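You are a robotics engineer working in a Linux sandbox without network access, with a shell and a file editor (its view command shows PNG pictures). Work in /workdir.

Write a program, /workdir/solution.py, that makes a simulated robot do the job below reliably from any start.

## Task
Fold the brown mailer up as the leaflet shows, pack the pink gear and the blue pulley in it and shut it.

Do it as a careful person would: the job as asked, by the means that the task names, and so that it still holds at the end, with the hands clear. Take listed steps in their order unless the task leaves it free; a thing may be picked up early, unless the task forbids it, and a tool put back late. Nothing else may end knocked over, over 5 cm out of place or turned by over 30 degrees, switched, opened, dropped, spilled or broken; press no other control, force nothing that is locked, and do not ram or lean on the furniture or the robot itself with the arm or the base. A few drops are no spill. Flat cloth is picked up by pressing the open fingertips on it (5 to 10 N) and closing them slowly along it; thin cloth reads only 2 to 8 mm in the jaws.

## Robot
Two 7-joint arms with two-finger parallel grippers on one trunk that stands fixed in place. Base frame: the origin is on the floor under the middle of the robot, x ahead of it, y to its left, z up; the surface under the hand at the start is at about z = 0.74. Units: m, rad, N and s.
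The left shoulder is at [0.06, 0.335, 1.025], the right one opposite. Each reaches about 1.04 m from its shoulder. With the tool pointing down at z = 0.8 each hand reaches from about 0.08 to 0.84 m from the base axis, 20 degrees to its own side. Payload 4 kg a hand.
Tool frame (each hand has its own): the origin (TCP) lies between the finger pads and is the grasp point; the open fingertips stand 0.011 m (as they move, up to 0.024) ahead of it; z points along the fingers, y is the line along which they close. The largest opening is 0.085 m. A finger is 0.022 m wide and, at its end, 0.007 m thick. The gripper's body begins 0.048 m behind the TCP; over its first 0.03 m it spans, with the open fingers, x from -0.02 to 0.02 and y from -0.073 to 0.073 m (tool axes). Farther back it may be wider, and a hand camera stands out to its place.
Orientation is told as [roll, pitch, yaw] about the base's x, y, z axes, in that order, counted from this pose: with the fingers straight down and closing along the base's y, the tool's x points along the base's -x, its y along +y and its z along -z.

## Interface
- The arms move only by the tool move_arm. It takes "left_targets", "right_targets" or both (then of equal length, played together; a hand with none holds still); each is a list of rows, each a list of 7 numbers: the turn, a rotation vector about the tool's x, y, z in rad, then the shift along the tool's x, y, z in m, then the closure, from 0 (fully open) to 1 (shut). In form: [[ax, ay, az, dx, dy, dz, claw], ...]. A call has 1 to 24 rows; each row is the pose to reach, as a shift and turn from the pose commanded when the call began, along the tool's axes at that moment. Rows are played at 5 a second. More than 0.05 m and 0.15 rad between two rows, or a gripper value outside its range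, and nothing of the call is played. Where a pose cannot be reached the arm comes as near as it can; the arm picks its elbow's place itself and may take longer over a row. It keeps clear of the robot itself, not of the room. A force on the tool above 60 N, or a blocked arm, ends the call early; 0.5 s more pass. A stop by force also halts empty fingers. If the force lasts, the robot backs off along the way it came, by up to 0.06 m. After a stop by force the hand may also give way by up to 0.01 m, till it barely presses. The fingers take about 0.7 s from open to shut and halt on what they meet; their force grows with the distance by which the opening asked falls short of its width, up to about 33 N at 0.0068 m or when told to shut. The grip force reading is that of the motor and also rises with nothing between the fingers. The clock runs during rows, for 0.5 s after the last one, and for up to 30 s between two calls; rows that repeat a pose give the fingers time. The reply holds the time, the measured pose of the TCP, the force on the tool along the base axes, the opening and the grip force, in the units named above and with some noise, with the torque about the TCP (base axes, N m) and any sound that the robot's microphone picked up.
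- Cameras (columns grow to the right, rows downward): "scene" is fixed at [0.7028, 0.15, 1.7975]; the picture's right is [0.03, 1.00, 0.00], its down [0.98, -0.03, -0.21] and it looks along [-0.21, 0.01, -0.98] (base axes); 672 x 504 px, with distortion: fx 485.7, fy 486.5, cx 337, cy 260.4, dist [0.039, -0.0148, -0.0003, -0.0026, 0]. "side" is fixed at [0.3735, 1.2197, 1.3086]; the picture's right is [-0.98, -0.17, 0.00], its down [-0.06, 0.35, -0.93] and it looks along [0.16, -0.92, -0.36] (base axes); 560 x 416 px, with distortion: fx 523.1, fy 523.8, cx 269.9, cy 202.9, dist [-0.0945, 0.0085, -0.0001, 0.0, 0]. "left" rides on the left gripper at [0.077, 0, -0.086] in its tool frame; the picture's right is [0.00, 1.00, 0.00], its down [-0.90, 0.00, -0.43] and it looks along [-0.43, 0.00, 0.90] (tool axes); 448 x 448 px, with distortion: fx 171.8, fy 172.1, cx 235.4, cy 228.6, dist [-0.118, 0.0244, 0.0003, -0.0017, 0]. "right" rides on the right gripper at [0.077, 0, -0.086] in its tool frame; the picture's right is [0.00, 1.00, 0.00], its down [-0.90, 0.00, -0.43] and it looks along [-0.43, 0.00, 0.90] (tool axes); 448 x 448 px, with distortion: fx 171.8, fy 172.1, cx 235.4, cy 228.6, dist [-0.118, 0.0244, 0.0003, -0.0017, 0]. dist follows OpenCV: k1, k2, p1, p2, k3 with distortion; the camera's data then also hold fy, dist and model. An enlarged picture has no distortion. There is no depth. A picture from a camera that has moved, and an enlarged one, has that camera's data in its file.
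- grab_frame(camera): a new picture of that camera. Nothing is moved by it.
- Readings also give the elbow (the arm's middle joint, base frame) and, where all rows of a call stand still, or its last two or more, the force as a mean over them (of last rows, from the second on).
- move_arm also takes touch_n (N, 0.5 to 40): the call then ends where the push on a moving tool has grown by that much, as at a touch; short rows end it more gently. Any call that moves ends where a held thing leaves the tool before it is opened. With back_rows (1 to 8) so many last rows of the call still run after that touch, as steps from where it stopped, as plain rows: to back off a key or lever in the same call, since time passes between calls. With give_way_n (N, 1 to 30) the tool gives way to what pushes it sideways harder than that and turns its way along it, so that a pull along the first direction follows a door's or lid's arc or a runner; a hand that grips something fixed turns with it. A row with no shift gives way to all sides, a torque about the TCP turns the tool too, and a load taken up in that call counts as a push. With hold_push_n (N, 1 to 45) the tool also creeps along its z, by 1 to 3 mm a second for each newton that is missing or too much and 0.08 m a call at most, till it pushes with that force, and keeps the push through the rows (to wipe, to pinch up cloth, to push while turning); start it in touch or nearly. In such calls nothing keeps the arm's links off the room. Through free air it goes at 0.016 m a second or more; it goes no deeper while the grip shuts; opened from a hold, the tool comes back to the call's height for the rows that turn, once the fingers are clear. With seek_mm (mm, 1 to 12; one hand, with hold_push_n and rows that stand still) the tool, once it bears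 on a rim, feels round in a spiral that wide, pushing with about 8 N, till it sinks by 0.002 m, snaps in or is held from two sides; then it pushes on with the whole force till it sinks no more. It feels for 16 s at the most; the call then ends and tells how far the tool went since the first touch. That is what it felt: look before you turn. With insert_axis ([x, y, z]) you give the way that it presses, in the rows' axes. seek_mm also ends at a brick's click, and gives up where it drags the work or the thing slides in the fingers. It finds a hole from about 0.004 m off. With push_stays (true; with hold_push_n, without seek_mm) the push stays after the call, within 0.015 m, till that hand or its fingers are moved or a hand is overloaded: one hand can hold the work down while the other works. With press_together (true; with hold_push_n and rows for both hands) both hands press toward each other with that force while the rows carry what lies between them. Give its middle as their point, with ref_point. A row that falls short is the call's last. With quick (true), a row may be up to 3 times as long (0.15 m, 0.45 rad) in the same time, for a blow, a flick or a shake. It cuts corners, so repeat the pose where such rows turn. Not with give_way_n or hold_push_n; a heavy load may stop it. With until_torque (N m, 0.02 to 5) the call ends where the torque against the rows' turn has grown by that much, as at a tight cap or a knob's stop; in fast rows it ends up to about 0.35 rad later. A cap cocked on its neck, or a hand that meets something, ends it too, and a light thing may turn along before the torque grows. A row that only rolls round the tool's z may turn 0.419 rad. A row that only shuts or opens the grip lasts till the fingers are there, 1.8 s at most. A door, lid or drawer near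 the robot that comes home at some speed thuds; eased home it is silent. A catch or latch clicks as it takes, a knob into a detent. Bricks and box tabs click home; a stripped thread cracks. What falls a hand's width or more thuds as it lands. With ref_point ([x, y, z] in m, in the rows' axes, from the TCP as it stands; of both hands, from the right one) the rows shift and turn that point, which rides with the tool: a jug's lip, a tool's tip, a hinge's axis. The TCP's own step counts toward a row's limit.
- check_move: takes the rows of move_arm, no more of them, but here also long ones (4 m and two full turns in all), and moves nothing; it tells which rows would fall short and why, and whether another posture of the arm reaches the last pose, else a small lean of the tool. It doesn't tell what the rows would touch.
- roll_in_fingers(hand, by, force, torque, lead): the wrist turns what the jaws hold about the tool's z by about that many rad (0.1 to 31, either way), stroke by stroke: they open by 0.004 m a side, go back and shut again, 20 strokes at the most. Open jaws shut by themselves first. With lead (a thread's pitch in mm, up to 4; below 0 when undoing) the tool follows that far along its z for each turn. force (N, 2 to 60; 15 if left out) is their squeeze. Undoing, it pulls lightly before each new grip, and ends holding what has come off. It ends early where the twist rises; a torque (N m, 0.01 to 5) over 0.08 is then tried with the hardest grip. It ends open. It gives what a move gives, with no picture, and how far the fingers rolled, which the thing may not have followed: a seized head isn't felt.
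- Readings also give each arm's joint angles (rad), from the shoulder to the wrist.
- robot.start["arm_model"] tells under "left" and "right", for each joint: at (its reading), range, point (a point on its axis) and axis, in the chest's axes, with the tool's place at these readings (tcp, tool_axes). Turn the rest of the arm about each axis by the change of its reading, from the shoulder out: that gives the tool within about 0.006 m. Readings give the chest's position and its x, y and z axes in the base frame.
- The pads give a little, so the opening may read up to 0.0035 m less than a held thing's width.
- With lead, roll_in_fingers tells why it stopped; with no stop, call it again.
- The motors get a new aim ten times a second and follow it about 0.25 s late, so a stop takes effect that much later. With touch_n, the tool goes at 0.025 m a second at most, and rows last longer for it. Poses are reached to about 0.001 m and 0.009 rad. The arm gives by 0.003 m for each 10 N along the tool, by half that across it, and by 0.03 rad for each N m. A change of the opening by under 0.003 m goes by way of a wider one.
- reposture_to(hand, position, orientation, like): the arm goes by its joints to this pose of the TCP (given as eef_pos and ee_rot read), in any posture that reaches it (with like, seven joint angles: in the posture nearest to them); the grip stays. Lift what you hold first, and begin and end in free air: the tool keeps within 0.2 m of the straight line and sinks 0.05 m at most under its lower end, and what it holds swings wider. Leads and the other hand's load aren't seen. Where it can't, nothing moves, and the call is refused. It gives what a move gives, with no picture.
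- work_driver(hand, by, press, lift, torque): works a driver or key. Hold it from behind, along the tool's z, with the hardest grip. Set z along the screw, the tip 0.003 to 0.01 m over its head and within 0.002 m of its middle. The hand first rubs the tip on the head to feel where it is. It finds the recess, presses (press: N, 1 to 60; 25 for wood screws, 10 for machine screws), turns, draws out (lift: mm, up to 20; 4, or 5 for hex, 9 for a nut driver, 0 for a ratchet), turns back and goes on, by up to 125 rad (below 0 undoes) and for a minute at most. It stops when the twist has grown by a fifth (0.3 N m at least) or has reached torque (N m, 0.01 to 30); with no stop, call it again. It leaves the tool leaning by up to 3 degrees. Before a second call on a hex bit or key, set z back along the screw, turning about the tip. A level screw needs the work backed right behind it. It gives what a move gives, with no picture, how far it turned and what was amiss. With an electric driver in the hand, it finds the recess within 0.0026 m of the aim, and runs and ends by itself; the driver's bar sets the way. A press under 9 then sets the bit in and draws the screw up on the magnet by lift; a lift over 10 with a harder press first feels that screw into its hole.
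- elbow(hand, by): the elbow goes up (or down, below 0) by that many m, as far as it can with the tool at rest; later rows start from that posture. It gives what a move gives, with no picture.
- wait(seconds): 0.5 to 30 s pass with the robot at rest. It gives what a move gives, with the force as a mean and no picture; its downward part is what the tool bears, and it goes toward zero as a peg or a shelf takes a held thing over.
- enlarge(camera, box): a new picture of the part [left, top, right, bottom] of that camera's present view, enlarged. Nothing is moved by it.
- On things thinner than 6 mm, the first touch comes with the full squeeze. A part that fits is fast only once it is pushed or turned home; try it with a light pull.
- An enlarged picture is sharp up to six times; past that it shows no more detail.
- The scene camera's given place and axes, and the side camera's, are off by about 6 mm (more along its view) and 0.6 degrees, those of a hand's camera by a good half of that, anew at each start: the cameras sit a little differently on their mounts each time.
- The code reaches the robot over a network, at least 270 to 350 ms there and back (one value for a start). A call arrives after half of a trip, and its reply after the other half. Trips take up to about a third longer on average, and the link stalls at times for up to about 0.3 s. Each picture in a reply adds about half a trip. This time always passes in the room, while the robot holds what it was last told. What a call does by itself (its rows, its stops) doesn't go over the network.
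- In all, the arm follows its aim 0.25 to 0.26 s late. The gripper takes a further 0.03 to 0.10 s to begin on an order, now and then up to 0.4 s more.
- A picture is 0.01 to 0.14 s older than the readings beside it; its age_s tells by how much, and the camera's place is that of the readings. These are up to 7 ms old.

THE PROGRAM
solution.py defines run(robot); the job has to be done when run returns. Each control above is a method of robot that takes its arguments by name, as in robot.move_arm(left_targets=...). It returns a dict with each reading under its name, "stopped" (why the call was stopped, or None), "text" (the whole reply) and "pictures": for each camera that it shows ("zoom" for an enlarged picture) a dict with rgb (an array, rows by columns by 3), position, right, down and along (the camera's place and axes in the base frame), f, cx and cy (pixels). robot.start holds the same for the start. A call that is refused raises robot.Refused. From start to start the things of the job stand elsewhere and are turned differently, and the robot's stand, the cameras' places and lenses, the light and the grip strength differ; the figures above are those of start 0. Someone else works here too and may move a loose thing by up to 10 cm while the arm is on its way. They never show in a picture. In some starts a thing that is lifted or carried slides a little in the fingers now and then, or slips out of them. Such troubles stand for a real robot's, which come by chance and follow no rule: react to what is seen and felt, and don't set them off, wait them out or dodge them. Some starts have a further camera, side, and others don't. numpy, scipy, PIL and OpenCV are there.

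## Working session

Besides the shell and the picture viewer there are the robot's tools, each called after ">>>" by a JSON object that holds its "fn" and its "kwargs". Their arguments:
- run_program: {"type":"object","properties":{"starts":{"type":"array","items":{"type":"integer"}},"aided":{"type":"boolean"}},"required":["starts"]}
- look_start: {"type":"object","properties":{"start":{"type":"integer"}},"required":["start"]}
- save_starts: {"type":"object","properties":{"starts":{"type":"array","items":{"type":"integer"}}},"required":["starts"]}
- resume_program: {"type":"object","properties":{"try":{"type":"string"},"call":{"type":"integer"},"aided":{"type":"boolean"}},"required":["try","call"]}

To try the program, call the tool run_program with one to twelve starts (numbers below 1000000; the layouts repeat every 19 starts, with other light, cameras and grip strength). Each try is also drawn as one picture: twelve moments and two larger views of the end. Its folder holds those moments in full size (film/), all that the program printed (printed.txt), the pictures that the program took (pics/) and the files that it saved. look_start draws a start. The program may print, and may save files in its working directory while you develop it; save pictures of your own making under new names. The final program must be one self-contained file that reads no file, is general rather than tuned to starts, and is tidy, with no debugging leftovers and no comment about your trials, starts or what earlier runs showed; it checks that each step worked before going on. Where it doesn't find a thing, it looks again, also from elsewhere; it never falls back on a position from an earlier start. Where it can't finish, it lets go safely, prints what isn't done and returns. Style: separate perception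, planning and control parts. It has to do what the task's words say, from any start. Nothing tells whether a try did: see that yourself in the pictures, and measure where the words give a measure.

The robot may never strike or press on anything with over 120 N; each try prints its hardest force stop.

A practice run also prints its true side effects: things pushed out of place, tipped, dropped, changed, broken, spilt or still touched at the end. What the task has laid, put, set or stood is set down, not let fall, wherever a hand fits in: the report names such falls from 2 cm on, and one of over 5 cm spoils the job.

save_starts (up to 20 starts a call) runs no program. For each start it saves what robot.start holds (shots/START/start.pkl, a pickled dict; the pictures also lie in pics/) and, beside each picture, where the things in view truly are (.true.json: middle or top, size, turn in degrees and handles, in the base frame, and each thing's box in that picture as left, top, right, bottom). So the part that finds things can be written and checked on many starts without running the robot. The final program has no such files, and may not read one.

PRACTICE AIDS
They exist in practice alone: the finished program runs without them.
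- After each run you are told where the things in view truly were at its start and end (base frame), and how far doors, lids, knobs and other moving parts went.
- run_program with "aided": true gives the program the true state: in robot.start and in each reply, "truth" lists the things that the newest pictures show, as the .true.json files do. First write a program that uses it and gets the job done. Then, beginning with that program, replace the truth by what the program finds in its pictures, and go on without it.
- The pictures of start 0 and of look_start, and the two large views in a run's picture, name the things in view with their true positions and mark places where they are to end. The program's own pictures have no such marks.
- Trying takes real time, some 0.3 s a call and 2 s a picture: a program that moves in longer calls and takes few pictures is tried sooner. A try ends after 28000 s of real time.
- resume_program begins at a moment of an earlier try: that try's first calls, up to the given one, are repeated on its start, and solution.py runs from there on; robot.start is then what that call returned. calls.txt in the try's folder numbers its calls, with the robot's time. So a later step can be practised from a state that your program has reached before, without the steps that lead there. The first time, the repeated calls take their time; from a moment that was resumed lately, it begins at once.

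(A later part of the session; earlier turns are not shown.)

View /workdir/my/m1.png

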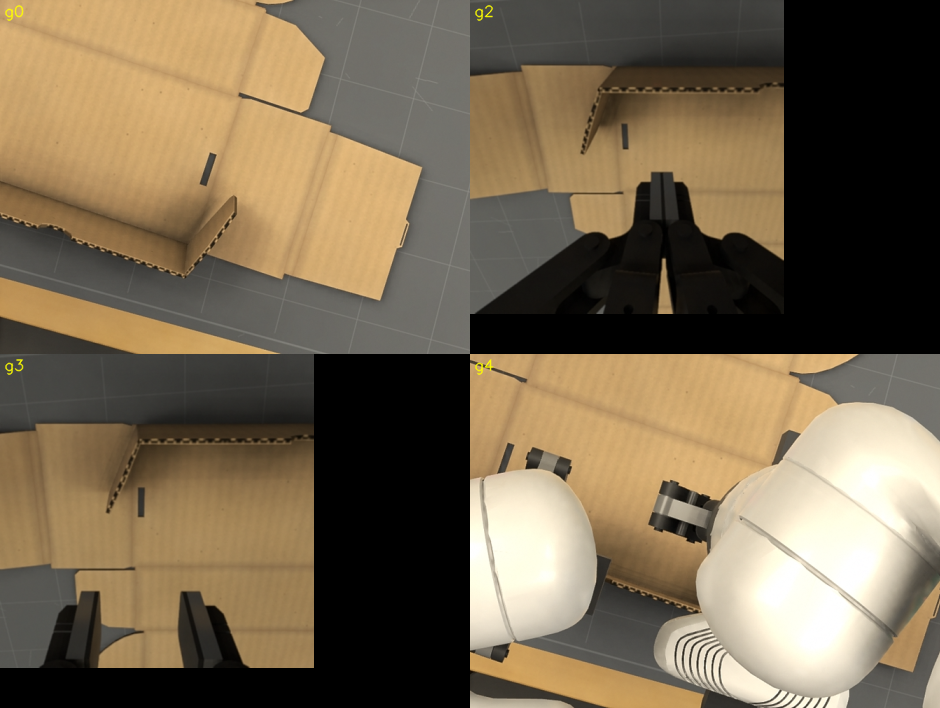

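```bash
cd /workdir; ls; ls my; ls runs | tail -20; cat my/lib2.py
```

```text
my
pics
runs
shots
solution.py
start0
e1.py
e10.py
e11.py
e12.py
e13.py
e2.py
e3.py
e4.py
e5.py
e6.py
e7.py
e8.py
e9.py
fitc.py
geo.py
lib0.py
lib1.py
lib2.py
m1.png
m2.png
mont.py
show.py
topview.py
012_start1
013_start1
014_start1
015_start1
016_start1
017_start1
018_start1
019_start2
020_start2
021_start2
022_start2
023_start2
024_start17
025_start2
026_start2
027_start2
028_start2
029_start2
030_start2
031_start2
import numpy as np, cv2, pickle
from scipy.spatial.transform import Rotation as Rot
np.set_printoptions(precision=1, suppress=True, linewidth=160)
R0 = np.diag([-1.0, 1.0, -1.0]); rad = np.radians; A = lambda *a: np.array(a, float)
def log(*a):
    with open('log.txt', 'a') as f: print(*a, file=f)
def rz(a): return Rot.from_euler('z', a, degrees=True).as_matrix()
def dirv(a): return A(np.cos(rad(a)), np.sin(rad(a)), 0)
def ahead(w): return 10.5 + np.sqrt(57.5**2 - (37 - (85.4 - w) / 2)**2) - 44
# hand state: [x,y,z of fingertip middle (mm, base), yaw (deg), lean x, lean y (deg), opening mm]
def toolR(s): return Rot.from_rotvec(rad(A(-s[5], s[4], 0))).as_matrix() @ rz(s[3]) @ R0
def tcp(s): return (s[:3] - toolR(s)[:, 2] * ahead(max(s[6], 0))) / 1000
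def wrap(h, yaw): return (yaw + 50) % 360 - 50 if h == 'left' else (yaw - 50) % -360 + 50
class Bot:
    def __init__(s, robot):
        s.r = robot; s.last = robot.start; s.truth = {}; s.cmd = {}; s.n = 0; s.c = A(0,0,740); s.yaw = 0
        s.take(robot.start)
        for h in ('left', 'right'): s.cmd[h] = s.meas(h)
        for h in s.cmd:
            if s.cmd[h][6] < 4: s.cmd[h][6] = 0
    def take(s, rep):
        if 'left_eef_pos' in rep: s.last = rep
        s.fresh = {t['name']: t for t in rep.get('truth', []) or []}; s.truth.update(s.fresh)
        return rep
    PIV = {'back wall':(0,51.5),'front wall':(0,-51.5),'left outer wall':(-88.2,0),'right outer wall':(88.2,0)}
    def locate(s):
        m = s.truth['brown mailer']; s.c = A(*m['centre'][:2], 0.74) * 1000; s.yaw = m['yaw']
        ax = [(np.degrees(np.arctan2(*(A(*t['pivot'][:2])*1000 - s.c[:2])[::-1]) - np.arctan2(*s.PIV[n[13:]][::-1])) - s.yaw + 180) % 360 - 180 for n, t in s.fresh.items() if n[13:] in s.PIV]
        if ax: s.yaw += float(np.clip(np.mean(ax), -.5, .5))
    def W(s, p): return s.c + rz(s.yaw) @ A(*p)
    def L(s, p): return rz(-s.yaw) @ (p[:3] - s.c)
    def P(s, h, p, cam, lean=(0, 0), w=0, at=(0, 0, 0)):
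        """mailer frame; cam: azimuth of the camera side; lean: where the hand's body goes; at: tool point put at p"""
        l = rz(s.yaw) @ A(*lean, 0); st = A(0, 0, 0, wrap(h, cam + s.yaw - 180), l[0], l[1], w)
        st[:3] = s.W(p) - toolR(st) @ A(*at); return st
    def meas(s, h):
        R = Rot.from_euler('xyz', s.last[h + '_ee_rot']).as_matrix() @ R0; up = -R[:, 2]
        t = np.degrees(np.arccos(np.clip(up[2], -1, 1))); l = up[:2] / max(np.linalg.norm(up[:2]), 1e-9) * t
        Y = Rot.from_rotvec(rad(A(-l[1], l[0], 0))).as_matrix().T @ R @ R0; yaw = np.degrees(np.arctan2(Y[1, 0], Y[0, 0]))
        yaw = wrap(h, yaw) if h not in s.cmd else s.cmd[h][3] + (yaw - s.cmd[h][3] + 180) % 360 - 180
        w = s.cmd[h][6] if h in s.cmd else min(85, s.last[h + '_opening'] * 1000)
        return A(*(A(*s.last[h + '_eef_pos']) * 1000 + R[:, 2] * ahead(max(w, 0))), yaw, *l, w)
    def F(s, h): return rz(-s.yaw) @ A(*s.last.get(h + '_mean force', s.last[h + '_force']))
    def play(s, paths, **kw):
        n = max(len(v) for v in paths.values()); paths = {h: v + [v[-1]] * (n - len(v)) for h, v in paths.items()}
        for i in range(0, n, 24):
            args = {}
            for h, v in paths.items():
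                p0, Q0 = tcp(s.cmd[h]), toolR(s.cmd[h])
                args[h + '_targets'] = [[*map(float, Rot.from_matrix(Q0.T @ toolR(q)).as_rotvec()), *map(float, Q0.T @ (tcp(q) - p0)), float(np.clip(1 - q[6] / 85, 0, 1))] for q in v[i:i + 24]]
            rep = s.take(s.r.move_arm(**args, **kw)); s.n += 1
            for h, v in paths.items(): s.cmd[h] = v[i:i + 24][-1].copy()
            extra = [l for l in rep['text'].split('\n') if not l.startswith(('time_s', 'left_', 'right_', 'chest', 'left joints', 'right joints', 'stopped', 'stops so'))]
            if extra: log('  note:', ' / '.join(extra)[:200])
            far = [h for h in paths if np.linalg.norm((s.meas(h) - s.cmd[h])[:3]) > 28]
            if far and not rep['stopped'] and 'hold_push_n' not in kw: log('  FAR', far, [s.meas(h) - s.cmd[h] for h in far])
            if rep['stopped'] or 'hold_push_n' in kw or 'give_way_n' in kw or far:
                for h in paths:
                    m = s.meas(h); s.cmd[h][:3] = m[:3]
                    if abs(m - s.cmd[h])[3:6].max() > 2.5: s.cmd[h][3:6] = m[3:6]
            if rep['stopped']:
                if 'touch_n' not in kw or 'as was asked;' not in rep['stopped']: log('  stopped:', rep['stopped'][8:].split(';')[0])
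                break
        return rep
    def line(s, h, way, step, turn):
        out = []; a = s.cmd[h]
        for q in way:
            d = q - a; ang = abs(d[3]) + np.hypot(d[4], d[5])
            n = int(max(1, np.ceil(np.linalg.norm(d[:3]) / step), np.ceil(ang / turn), np.ceil(abs(d[6]) / 25)))
            out += [a + d * k / n for k in range(1, n + 1)]; a = q
        return out
    def go(s, h, *way, step=35, turn=7.5, **kw): return s.play({h: s.line(h, way, step, turn)}, **kw)
    def both(s, left, right, step=35, turn=7.5, **kw): return s.play({'left': s.line('left', left, step, turn), 'right': s.line('right', right, step, turn)}, **kw)
    def rel(s, h, d):
        q = s.cmd[h].copy(); q[:3] += rz(s.yaw) @ A(*d); return q
    def axis(s, h, d): return [float(v) for v in toolR(s.cmd[h]).T @ rz(s.yaw) @ A(*d)]
    def give(s, h, q, F):
        """pose to command so that the tool stands at q under the force F (on the tool, mailer frame)"""
        u = q[:3] - A(60, 335 if h == 'left' else -335, 0); u[2] = 0; u /= np.linalg.norm(u); z = A(0, 0, 1)
        C = np.diag([.72, .72, .52]) + .17 * (np.outer(u, z) + np.outer(z, u))
        q = q.copy(); q[:3] -= C @ rz(s.yaw) @ A(*F); return q
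    def hold(s, h, xy, cam, lean, F=(0, 0, 30), z=3, via=True):
        """press the closed fingertip on the card; F: wanted force on the tool (mailer frame)"""
        q = s.P(h, (*xy, z), cam, lean); R = toolR(q); q[2] += 11 * abs(R[2, 0]) + 7 * abs(R[2, 1])
        up = q.copy(); up[:3] -= R[:, 2] * 75; near = q.copy(); near[:3] -= R[:, 2] * 20
        if via: s.go(h, up, near)
        s.go(h, q, step=4); m0 = s.meas(h)
        s.go(h, s.give(h, q, F), step=4); log('  hold', np.round(s.L(m0)), np.round(s.L(s.meas(h))), np.round(s.F(h)), np.round(A(*s.last[h + '_joint angles']), 1))
        e = s.F(h) - A(*F)
        if np.abs(e).max() > 3.5: s.go(h, s.give(h, s.cmd[h], -e * .8), step=4)
    def lift(s, h, d=80):
        q = s.meas(h); q[3:] = s.cmd[h][3:]; a = q.copy(); a[2] += 4; c = a.copy(); c[:3] -= toolR(q)[:, 2] * d
        s.go(h, a, step=6); s.go(h, c)
    def see(s, name=None, cam='scene', P=(0, 40, 20), half=300):
        c = s.zoom(cam, P, half, name or 'last'); s.locate(); return c
    def angles(s):
        return ' '.join(f"{''.join(w[0] for w in n.split()[2:])}={t['now']:.0f}" for n, t in sorted(s.fresh.items()) if 'now' in t and n.startswith('brown') and abs(t['now']) > 1.9)
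    def st(s, tag, h='right', wait=True):
        if wait: s.take(s.r.wait(seconds=0.6)); s.n += 1
        m = s.truth['brown mailer']
        log(f"{tag:7s}n{s.n} {h[0]}{np.round(s.L(s.meas(h)))} F{np.round(s.F(h))} m{np.round(s.L(A(*m['centre'])*1000))} {m['yaw']-s.yaw:.0f} {m['tilt']} | {s.angles()}".replace('. ',' ').replace('.]',']').replace('  ',' ').replace('  ',' ').replace('[ ','['))
    def zoom(s, cam, P, half, name):
        if not hasattr(s, 'cams'): s.cams = {}
        if cam not in s.cams or cam in ('left', 'right'): s.cams[cam] = s.take(s.r.grab_frame(camera=cam))['pictures'][cam]; s.n += 1
        c = s.cams[cam]; d = s.W(P) / 1000 - c['position']; z = d @ c['along']
        u, v = c['cx'] + c['f'] * (d @ c['right']) / z, c['cy'] + c['f'] * (d @ c['down']) / z
        r = c['f'] * half / 1000 / z; H, W = c['rgb'].shape[:2]
        rep = s.take(s.r.enlarge(camera=cam, box=[int(max(0, u - r)), int(max(0, v - r * .75)), int(min(W, u + r)), int(min(H, v + r * .75))])); s.n += 1
        cv2.imwrite(name + '.png', rep['pictures']['zoom']['rgb'][:, :, ::-1])
        return rep['pictures']['zoom']
def edge_in(b, h, u, n):
    """push along u until the force is n"""
    for i in range(4):
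        e = n + b.F(h) @ u
        if abs(e) < 1.0: break
        b.go(h, b.rel(h, u * e / 1.5), step=2)
def clear(b):
    for h in ('right', 'left'):
        if b.cmd[h][2] < 740 + 100: b.lift(h, 100)
def park(b, h, z=220):
    s = 1 if h == 'right' else -1
    return b.P(h, (230 * s, -20, z), 270, (15 * s, 0))
def rx(a): return Rot.from_euler('x', a, degrees=True).as_matrix()
def ry(a): return Rot.from_euler('y', a, degrees=True).as_matrix()
def resync(b, hands=('left', 'right')):
    """after a resume with a pressing hand: rise, and take the measured pose as the commanded one"""
    for h in hands:
        q = b.cmd[h].copy(); q[2] += 24; q2 = q.copy(); q2[2] += 6
        b.play({h: b.line(h, [q], 8, 5) + [q + (q2 - q) * k / 5 for k in range(1, 6)]}); b.cmd[h] = b.meas(h)
def ear(b, s, f, wall, top=122, rho=32, v=28, lean=0):
    """s: +1 right; f: -1 front, +1 back; wall: the wall's angle"""
    h = 'right' if s > 0 else 'left'; up = A(0, f * np.cos(rad(wall)), np.sin(rad(wall))); inw = A(0, -f * np.sin(rad(wall)), np.cos(rad(wall))); out = A(s, 0, 0)
    def T(be, rho=rho, v=v, gap=14.5):
        e = out * np.cos(rad(be)) + inw * np.sin(rad(be)); n = inw * np.cos(rad(be)) - out * np.sin(rad(be))
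        return b.P(h, A(85 * s, 51.5 * f, 1.5) + up * v + e * rho - n * gap, 270, (s * lean, f * (90 - wall)))
    b.go(h, T(0, v=100, gap=24), T(0, gap=24))
    b.go(h, *[T(a) for a in np.linspace(0, top, 9)], step=9); b.take(b.r.wait(seconds=3)); b.st('ear', h, False)
    b.go(h, T(top - 25), T(65, gap=20), T(65, gap=20, v=90), step=15); b.st(' free', h, False)
def spin(b, h, yaw):
    q = b.cmd[h].copy(); q[3] = yaw; b.go(h, q, turn=22 if np.hypot(q[4], q[5]) < 1e-6 else 7.5)
def wallpose(b, h, X, a, w, v=31, dz=0):
    return b.P(h, (X, -51.5 - v * np.cos(rad(a)), 1.5 + v * np.sin(rad(a)) + dz), 180 if h == 'left' else 0, (0, a - 90), w)
def clamp(b, h, X, a):
    q = wallpose(b, h, X, 90, 0, v=170); q2 = q.copy(); q2[3] = b.cmd[h][3]
    b.go(h, q2); spin(b, h, q[3])
    b.go(h, wallpose(b, h, X, a, 36, v=80)); b.go(h, wallpose(b, h, X, a, 36), step=8)
    b.go(h, wallpose(b, h, X, a, 0)); b.go(h, wallpose(b, h, X, 90, 0), turn=4); b.st('clamp', h, False); log(b.last[h + '_opening'])
```

```bash
cd /workdir; cat my/e7.py; echo ------; cat my/e8.py; echo ------; cat my/e12.py; echo -----; cat my/e13.py
```

```text
def front(b):
    b.both([b.P('left', (-60, 0, 150), 0), b.P('left', (20, 25, 90), 90, (0, 15))], [b.P('right', (60, -140, 150), 270)])
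    b.see('g0')
    b.hold('left', (20, 5), 90, (0, 15), F=(0, 4, 30)); b.st('hold', 'left', False)
    h = 'right'; X = 25
    T = lambda y, z, tilt=0, d=0: b.P(h, (X, y, z), 270, (0, -tilt), at=(-11, 0, -d))
    b.go(h, T(-118, 40), T(-118, 8)); b.go(h, T(-118, 0), T(-112.5, -.3), T(-104, -.3), step=3); b.st('edge', h, False)
    way = [T(-51.5 - 61 * np.cos(rad(a)) + 8.5, 61 * np.sin(rad(a)) - .3) for a in np.linspace(0, 30, 10)[1:]]
    b.play({h: way}); b.st('pried', h, False)
    b.go(h, T(-120, 28), T(-120, 6), step=10); b.locate(); b.st('free', h, False)
    a0 = b.truth['brown mailer front wall']['now']; d = 61 * np.sin(rad(a0)) - .5
    b.go(h, T(-118, .5), T(-51.5 - 61 * np.cos(rad(a0)) + 6, .5), step=4); b.st('edge2', h, False)
    way = [T(-51.5 - 61 * np.cos(rad(a)) + 6, 61 * np.sin(rad(a)), (a - a0) * .7, d) for a in np.linspace(a0, 42, 10)[1:]]
    b.play({h: way}); b.st('pried2', h, False)
    b.go(h, T(-75, 36, 20), T(-60, 38, 12), step=4); b.st('push', h, False)
    for y in (-48, -42, -38, -34):
        b.go(h, T(y, 38, 10), step=4); b.st(f'y{y}', h, False)
        b.go(h, T(-72, 38, 10), step=6); b.st(' back', h, False)
    b.st('L', 'left'); b.zoom('scene', (0, -50, 30), 150, 'g1')
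def run(robot):
    b = Bot(robot); b.locate(); front(b)
------
def run(robot):
    b = Bot(robot); b.locate(); h='right'; X=25
    T = lambda y, z, tilt=0, d=0: b.P(h, (X, y, z), 270, (0, -tilt), at=(-11, 0, -d))
    def t(tag, w=False): b.st(f'{tag} t{b.last["time_s"]:.0f} ', h, w)
    def back():
        b.go(h, T(-70, 36, 10), T(-100, 25, 25), T(-125, 12, 25), step=10); t(' free', True)
    def to(a, r=38):
        b.go(h, T(-100, 20, 25), T(-70, 33, 20), T(-52, 37, 10), T(-51.5 - (r+12*max(0,(a-100)/40)) * np.cos(rad(a)) + 1.5*np.sin(rad(a)), (r+12*max(0,(a-100)/40)) * np.sin(rad(a)) + 1.5*np.cos(rad(a)), 10), step=8); t(f'to{a}', True)
    back(); b.take(robot.wait(seconds=10)); t('10s')
    to(115); b.take(robot.wait(seconds=5)); t('5s'); back()
    to(115); b.take(robot.wait(seconds=25)); t('25s'); back()
    to(130); back()
    to(130); b.take(robot.wait(seconds=8)); t('8s'); back()
    to(142); b.take(robot.wait(seconds=3)); t('3s'); b.zoom('scene', (0, -50, 30), 150, 'g1'); back()
    b.take(robot.wait(seconds=30)); t('30s')
------
def side_pry(b, s):
    h = 'right' if s > 0 else 'left'
    T = lambda r, a, tilt=0, d=0, dz=0: b.P(h, (s * (88.2 + r * np.cos(rad(a))), 0, r * np.sin(rad(a)) + dz), 270, (s * tilt, 0), at=(0, 13 * s, -d))
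    b.go(h, T(138, 0, dz=50), T(136, 0, dz=8)); b.go(h, T(136, 0), T(128, 0, dz=-.3), step=3); edge_in(b, h, A(-s, 0, 0), 4); b.st('edge', h, False)
    r0 = s * b.L(b.cmd[h])[0] - 13 - 88.2; log(r0)
    for a0, a1 in ((0, 8), (8, 20), (20, 36)):
        b.play({h: [T(r0 - 1.2 * min(1, a / 18) ** 2, a) for a in np.linspace(a0, a1, 5)[1:]]}); b.st(f'a{a1}', h, False)
    b.go(h, T(142, 35), T(142, 10), step=20); b.st('free', h)
def run(robot):
    b = Bot(robot); b.locate(); resync(b, ['left']); b.lift('left')
    b.both([b.P('left', (-70, 0, 130), 270, (-25, 0))], [b.P('right', (130, -100, 130), 270)])
    b.see('g0'); b.hold('left', (-10, 5), 270, (-25, 0), F=(0, 0, 25)); b.locate()
    ear(b, 1, -1, 79); b.see('g1', P=(100, 0, 30), half=170)
    side_pry(b, 1)
-----
def roll(b, s, X0):
    h = 'right' if s > 0 else 'left'; o = 'left' if s > 0 else 'right'
    E = lambda x, z, tilt: b.P(h, (s * x, 0, z), 270, (s * tilt, 0), at=(0, 13 * s, 0))
    C = lambda x, z, w: b.P(h, (s * x, 0, z), 270, (0, 0), w)
    b.both([wallpose(b, o, X0, 90, 0, dz=35)], [E(240, 60, 45), E(232, 22, 45)], step=20); b.st('lifted', h, False)
    b.go(h, E(200, 22, 45), step=8); b.go(o, wallpose(b, o, X0, 90, 0, dz=-2), step=8); b.st('down', h, False)
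    A_ = lambda a: E(88.2 + 110 * np.cos(rad(a)), 110 * np.sin(rad(a)), 45 - max(0, a - 30) * .7)
    b.go(h, *[A_(a) for a in (20, 30, 40, 50, 60)], step=12); b.st('a60', h, False)
    b.go(h, *[A_(a) for a in (70, 80, 90)], step=10); b.st('a90', h, False)
    b.go(h, C(85, 104, 0), C(70, 95, 0), step=8); b.st('p45', h, False)
    b.go(h, C(60, 80, 0), C(55, 66, 0), step=8); b.st('p90', h, False); b.zoom(h, (s * 70, 0, 40), 90, 'g2'); b.see(P=(s * 100, 0, 30), half=150)
    b.go(h, C(73, 66, 52), step=4); b.st('open', h, False)
    b.go(h, C(73, 45, 52), step=5); b.st('z45', h, False)
    b.go(h, C(73, 28, 52), step=5); b.st('z28', h, False)
    b.go(h, C(78, 26, 30), step=2); b.st('w30', h, False)
    rep = b.go(h, C(84.5, 24, 4), step=1.5); b.st('w4', h); log(b.last[h + '_opening'], rep['text'][-150:])
    b.go(h, C(84.5, 24, 30), step=2); b.st('open', h)
    b.go(h, C(84.5, 130, 30)); b.st('away', h); b.zoom(h, (s * 70, 0, 40), 90, 'g3'); b.see('g4', P=(s * 60, 0, 30), half=150)
def run(robot):
    b = Bot(robot); b.locate(); resync(b, ['left']); b.lift('left')
    b.both([park(b, 'left')], [park(b, 'right')]); b.see('g0', P=(100, 0, 30), half=150)
    clamp(b, 'left', -45, 74); roll(b, 1, -45)
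```

View /workdir/start0/pics/000_scene.png

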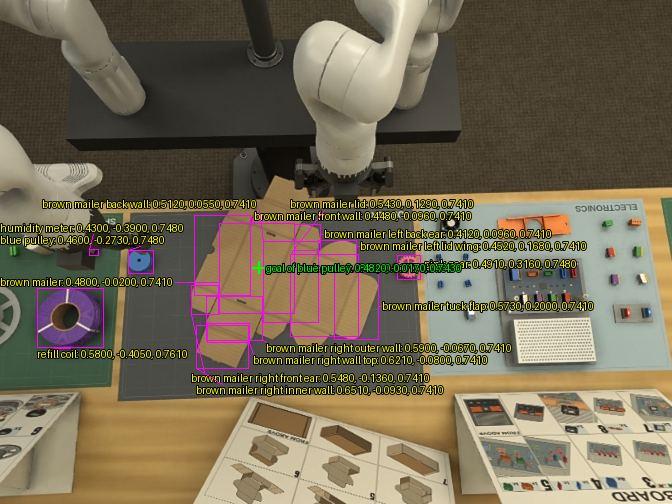

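```bash
cd /workdir; ls runs runs/002* runs/031_start2 runs/031_start2/film pics | head -120; cat runs/031_start2/log.txt; cat shots/2/pics/*scene*.true.json 2>/dev/null | head -c 5000; ls shots/2 shots/2/*
```

```text
pics:

runs:
002_start1
003_start1
004_start1
005_start1
006_start1
007_start1
008_start1
009_start1
010_start1
011_start1
012_start1
013_start1
014_start1
015_start1
016_start1
017_start1
018_start1
019_start2
020_start2
021_start2
022_start2
023_start2
024_start17
025_start2
026_start2
027_start2
028_start2
029_start2
030_start2
031_start2

runs/002_start1:
blank.png
blank_l.png
blank_r.png
blank_t.png
calls.txt
film
film.png
leaf_a.png
leaf_all.png
leaf_b.png
leaf_c.png
leaf_d.png
pics
printed.txt
solution.py

runs/031_start2:
calls.txt
film
film.png
g0.png
g2.png
g3.png
g4.png
last.png
log.txt
pics
printed.txt
solution.py

runs/031_start2/film:
00_152s.png
01_160s.png
02_168s.png
03_178s.png
04_189s.png
05_199s.png
06_211s.png
07_214s.png
08_225s.png
09_238s.png
10_251s.png
11_263s.png
clamp n12 l[-46 -52 33] F[-0 2 3] m[0 0 2] 0 0 | fw=90 rfe=68
0.0026
lifted n13 r[242 -1 12] F[0 0 0] m[0 0 29] 0 7 | fw=83 rfe=68
down n15 r[210 -0 13] F[0 -0 -1] m[0 0 1] 0 0 | fw=90 rfe=68 riw=6 row=8 rwt=7
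a60 n16 r[156 0 90] F[1 -1 0] m[1 0 2] -1 0 | fw=90 rfe=68 rwt=19
a90 n17 r[102 0 109] F[1 -0 0] m[0 0 2] -1 0 | fw=90 rfe=68 rwt=19
p45 n18 r[71 0 95] F[0 -1 -0] m[0 0 2] -1 0 | fw=90 rfe=68 rwt=19
p90 n19 r[56 -0 65] F[-1 1 0] m[0 0 2] -1 0 | fw=90 rfe=68 rwt=19
open n23 r[74 0 66] F[0 -0 -0] m[0 0 2] -0 0 | fw=90 rfe=68 rwt=19
z45 n24 r[74 1 46] F[0 1 3] m[0 0 1] -0 0 | fw=90 rfe=69 rwt=19
z28 n25 r[74 -0 28] F[0 -0 -1] m[0 0 2] -0 0 | fw=90 rfe=81 rwt=19
w30 n26 r[79 1 26] F[0 -0 -0] m[0 0 2] 1 0 | fw=90 rfe=81 rwt=19
w4  n28 r[86 0 24] F[0 0 0] m[0 0 2] 1 0 | fw=90 rfe=89 rwt=19
0.0034 bout the tool's z of: [6.283, -1.745]
chest position: [-0.0002, 0.0001, 1.0248]
chest axes: [[1.0, 0.0, 0.0001], [0.0, 1.0, 0.0], [-0.0001, 0.0, 1.0]]
open n30 r[86 1 24] F[0 -0 0] m[0 0 2] 1 0 | fw=90 rfe=73 rwt=19
away n32 r[86 1 130] F[0 0 -0] m[0 0 2] -0 0 | fw=90 rfe=68 rwt=19
{"time_s": 0.0, "things": [{"name": "brown mailer", "centre": [0.406, 0.007, 0.741], "size": [0.176, 0.103, 0.003], "yaw": -94.0, "tilt": 0, "foot_top_z": [0.74, 0.743], "box": [293, 250, 379, 316]}, {"name": "pink gear", "centre": [0.58, 0.185, 0.748], "size": [0.049, 0.048, 0.017], "yaw": -122.0, "tilt": 0, "foot_top_z": [0.74, 0.757], "box": [272, 180, 293, 203]}, {"name": "brown mailer inside", "top": [0.41, 0.006, 0.743], "size": [0.132, 0.076], "yaw": -94.0}, {"name": "blue pulley", "centre": [0.69, -0.21, 0.748], "size": [0.046, 0.046, 0.017], "yaw": 51.0, "tilt": 0, "foot_top_z": [0.74, 0.757], "box": [445, 179, 467, 201]}, {"name": "brown mailer right inner wall", "centre": [0.393, -0.179, 0.741], "handles": [[0.391, -0.201, 0.741]], "moves": "turns", "axis": [-1.0, 0.07, 0.0], "pivot": [0.395, -0.149, 0.741], "now": -0.0, "shut_open": [90.0, 0.0], "box": [393, 285, 429, 332]}, {"name": "brown mailer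 right wall top", "centre": [0.395, -0.146, 0.741], "moves": "turns", "axis": [-1.0, 0.07, 0.0], "pivot": [0.396, -0.142, 0.741], "now": -0.0, "shut_open": [90.0, 0.0], "box": [390, 284, 406, 325]}, {"name": "brown mailer right back ear", "centre": [0.479, -0.106, 0.741], "handles": [[0.474, -0.123, 0.741]], "moves": "turns", "axis": [-1.0, 0.07, 0.0], "pivot": [0.483, -0.084, 0.741], "now": 0.0, "shut_open": [90.0, 0.0], "box": [378, 251, 402, 278]}, {"name": "brown mailer right outer wall", "centre": [0.398, -0.112, 0.741], "moves": "turns", "axis": [-1.0, 0.07, 0.0], "pivot": [0.4, -0.081, 0.741], "now": -0.0, "shut_open": [90.0, 0.0], "box": [365, 274, 404, 326]}, {"name": "brown mailer right lid wing", "centre": [0.561, -0.104, 0.741], "handles": [[0.57, -0.126, 0.741]], "moves": "turns", "axis": [-1.0, 0.07, 0.0], "pivot": [0.561, -0.081, 0.741], "now": 0.0, "shut_open": [90.0, 0.0], "box": [383, 211, 413, 248]}, {"name": "refill coil", "centre": [0.53, -0.455, 0.761], "size": [0.116, 0.116, 0.042], "yaw": -90.0, "tilt": 0, "foot_top_z": [0.74, 0.782], "box": [546, 300, 564, 309]}, {"name": "brown mailer left inner wall", "centre": [0.419, 0.192, 0.741], "handles": [[0.421, 0.214, 0.741]], "moves": "turns", "axis": [1.0, -0.07, 0.0], "pivot": [0.417, 0.162, 0.741], "now": -0.0, "shut_open": [90.0, 0.0], "box": [243, 234, 280, 280]}, {"name": "brown mailer left wall top", "centre": [0.417, 0.159, 0.741], "moves": "turns", "axis": [1.0, -0.07, 0.0], "pivot": [0.416, 0.156, 0.741], "now": -0.0, "shut_open": [90.0, 0.0], "box": [266, 242, 282, 282]}, {"name": "brown mailer left back ear", "centre": [0.494, 0.108, 0.741], "handles": [[0.491, 0.125, 0.741]], "moves": "turns", "axis": [1.0, -0.07, 0.0], "pivot": [0.494, 0.086, 0.741], "now": 0.0, "shut_open": [90.0, 0.0],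 "box": [291, 224, 317, 249]}, {"name": "humidity meter", "centre": [0.38, -0.44, 0.748], "size": [0.045, 0.045, 0.017], "yaw": -90.0, "tilt": 0, "foot_top_z": [0.74, 0.757], "box": [511, 335, 532, 355]}, {"name": "heat sink", "centre": [0.48, 0.335, 0.746], "size": [0.009, 0.014, 0.012], "yaw": -93.0, "tilt": 0, "foot_top_z": [0.74, 0.752]}, {"name": "brown mailer left outer wall", "centre": [0.414, 0.125, 0.741], "moves": "turns", "axis": [1.0, -0.07, 0.0], "pivot": [0.412, 0.095, 0.741], "now": -0.0, "shut_open": [90.0, 0.0], "box": [267, 241, 308, 292]}]}shots/2/start.pkl

shots/2:
pics
start.pkl

shots/2/pics:
000_left.json
000_left.png
000_left.true.json
000_right.json
000_right.png
000_right.true.json
000_scene.json
000_scene.png
000_scene.true.json
000_side.json
000_side.png
000_side.true.json
```

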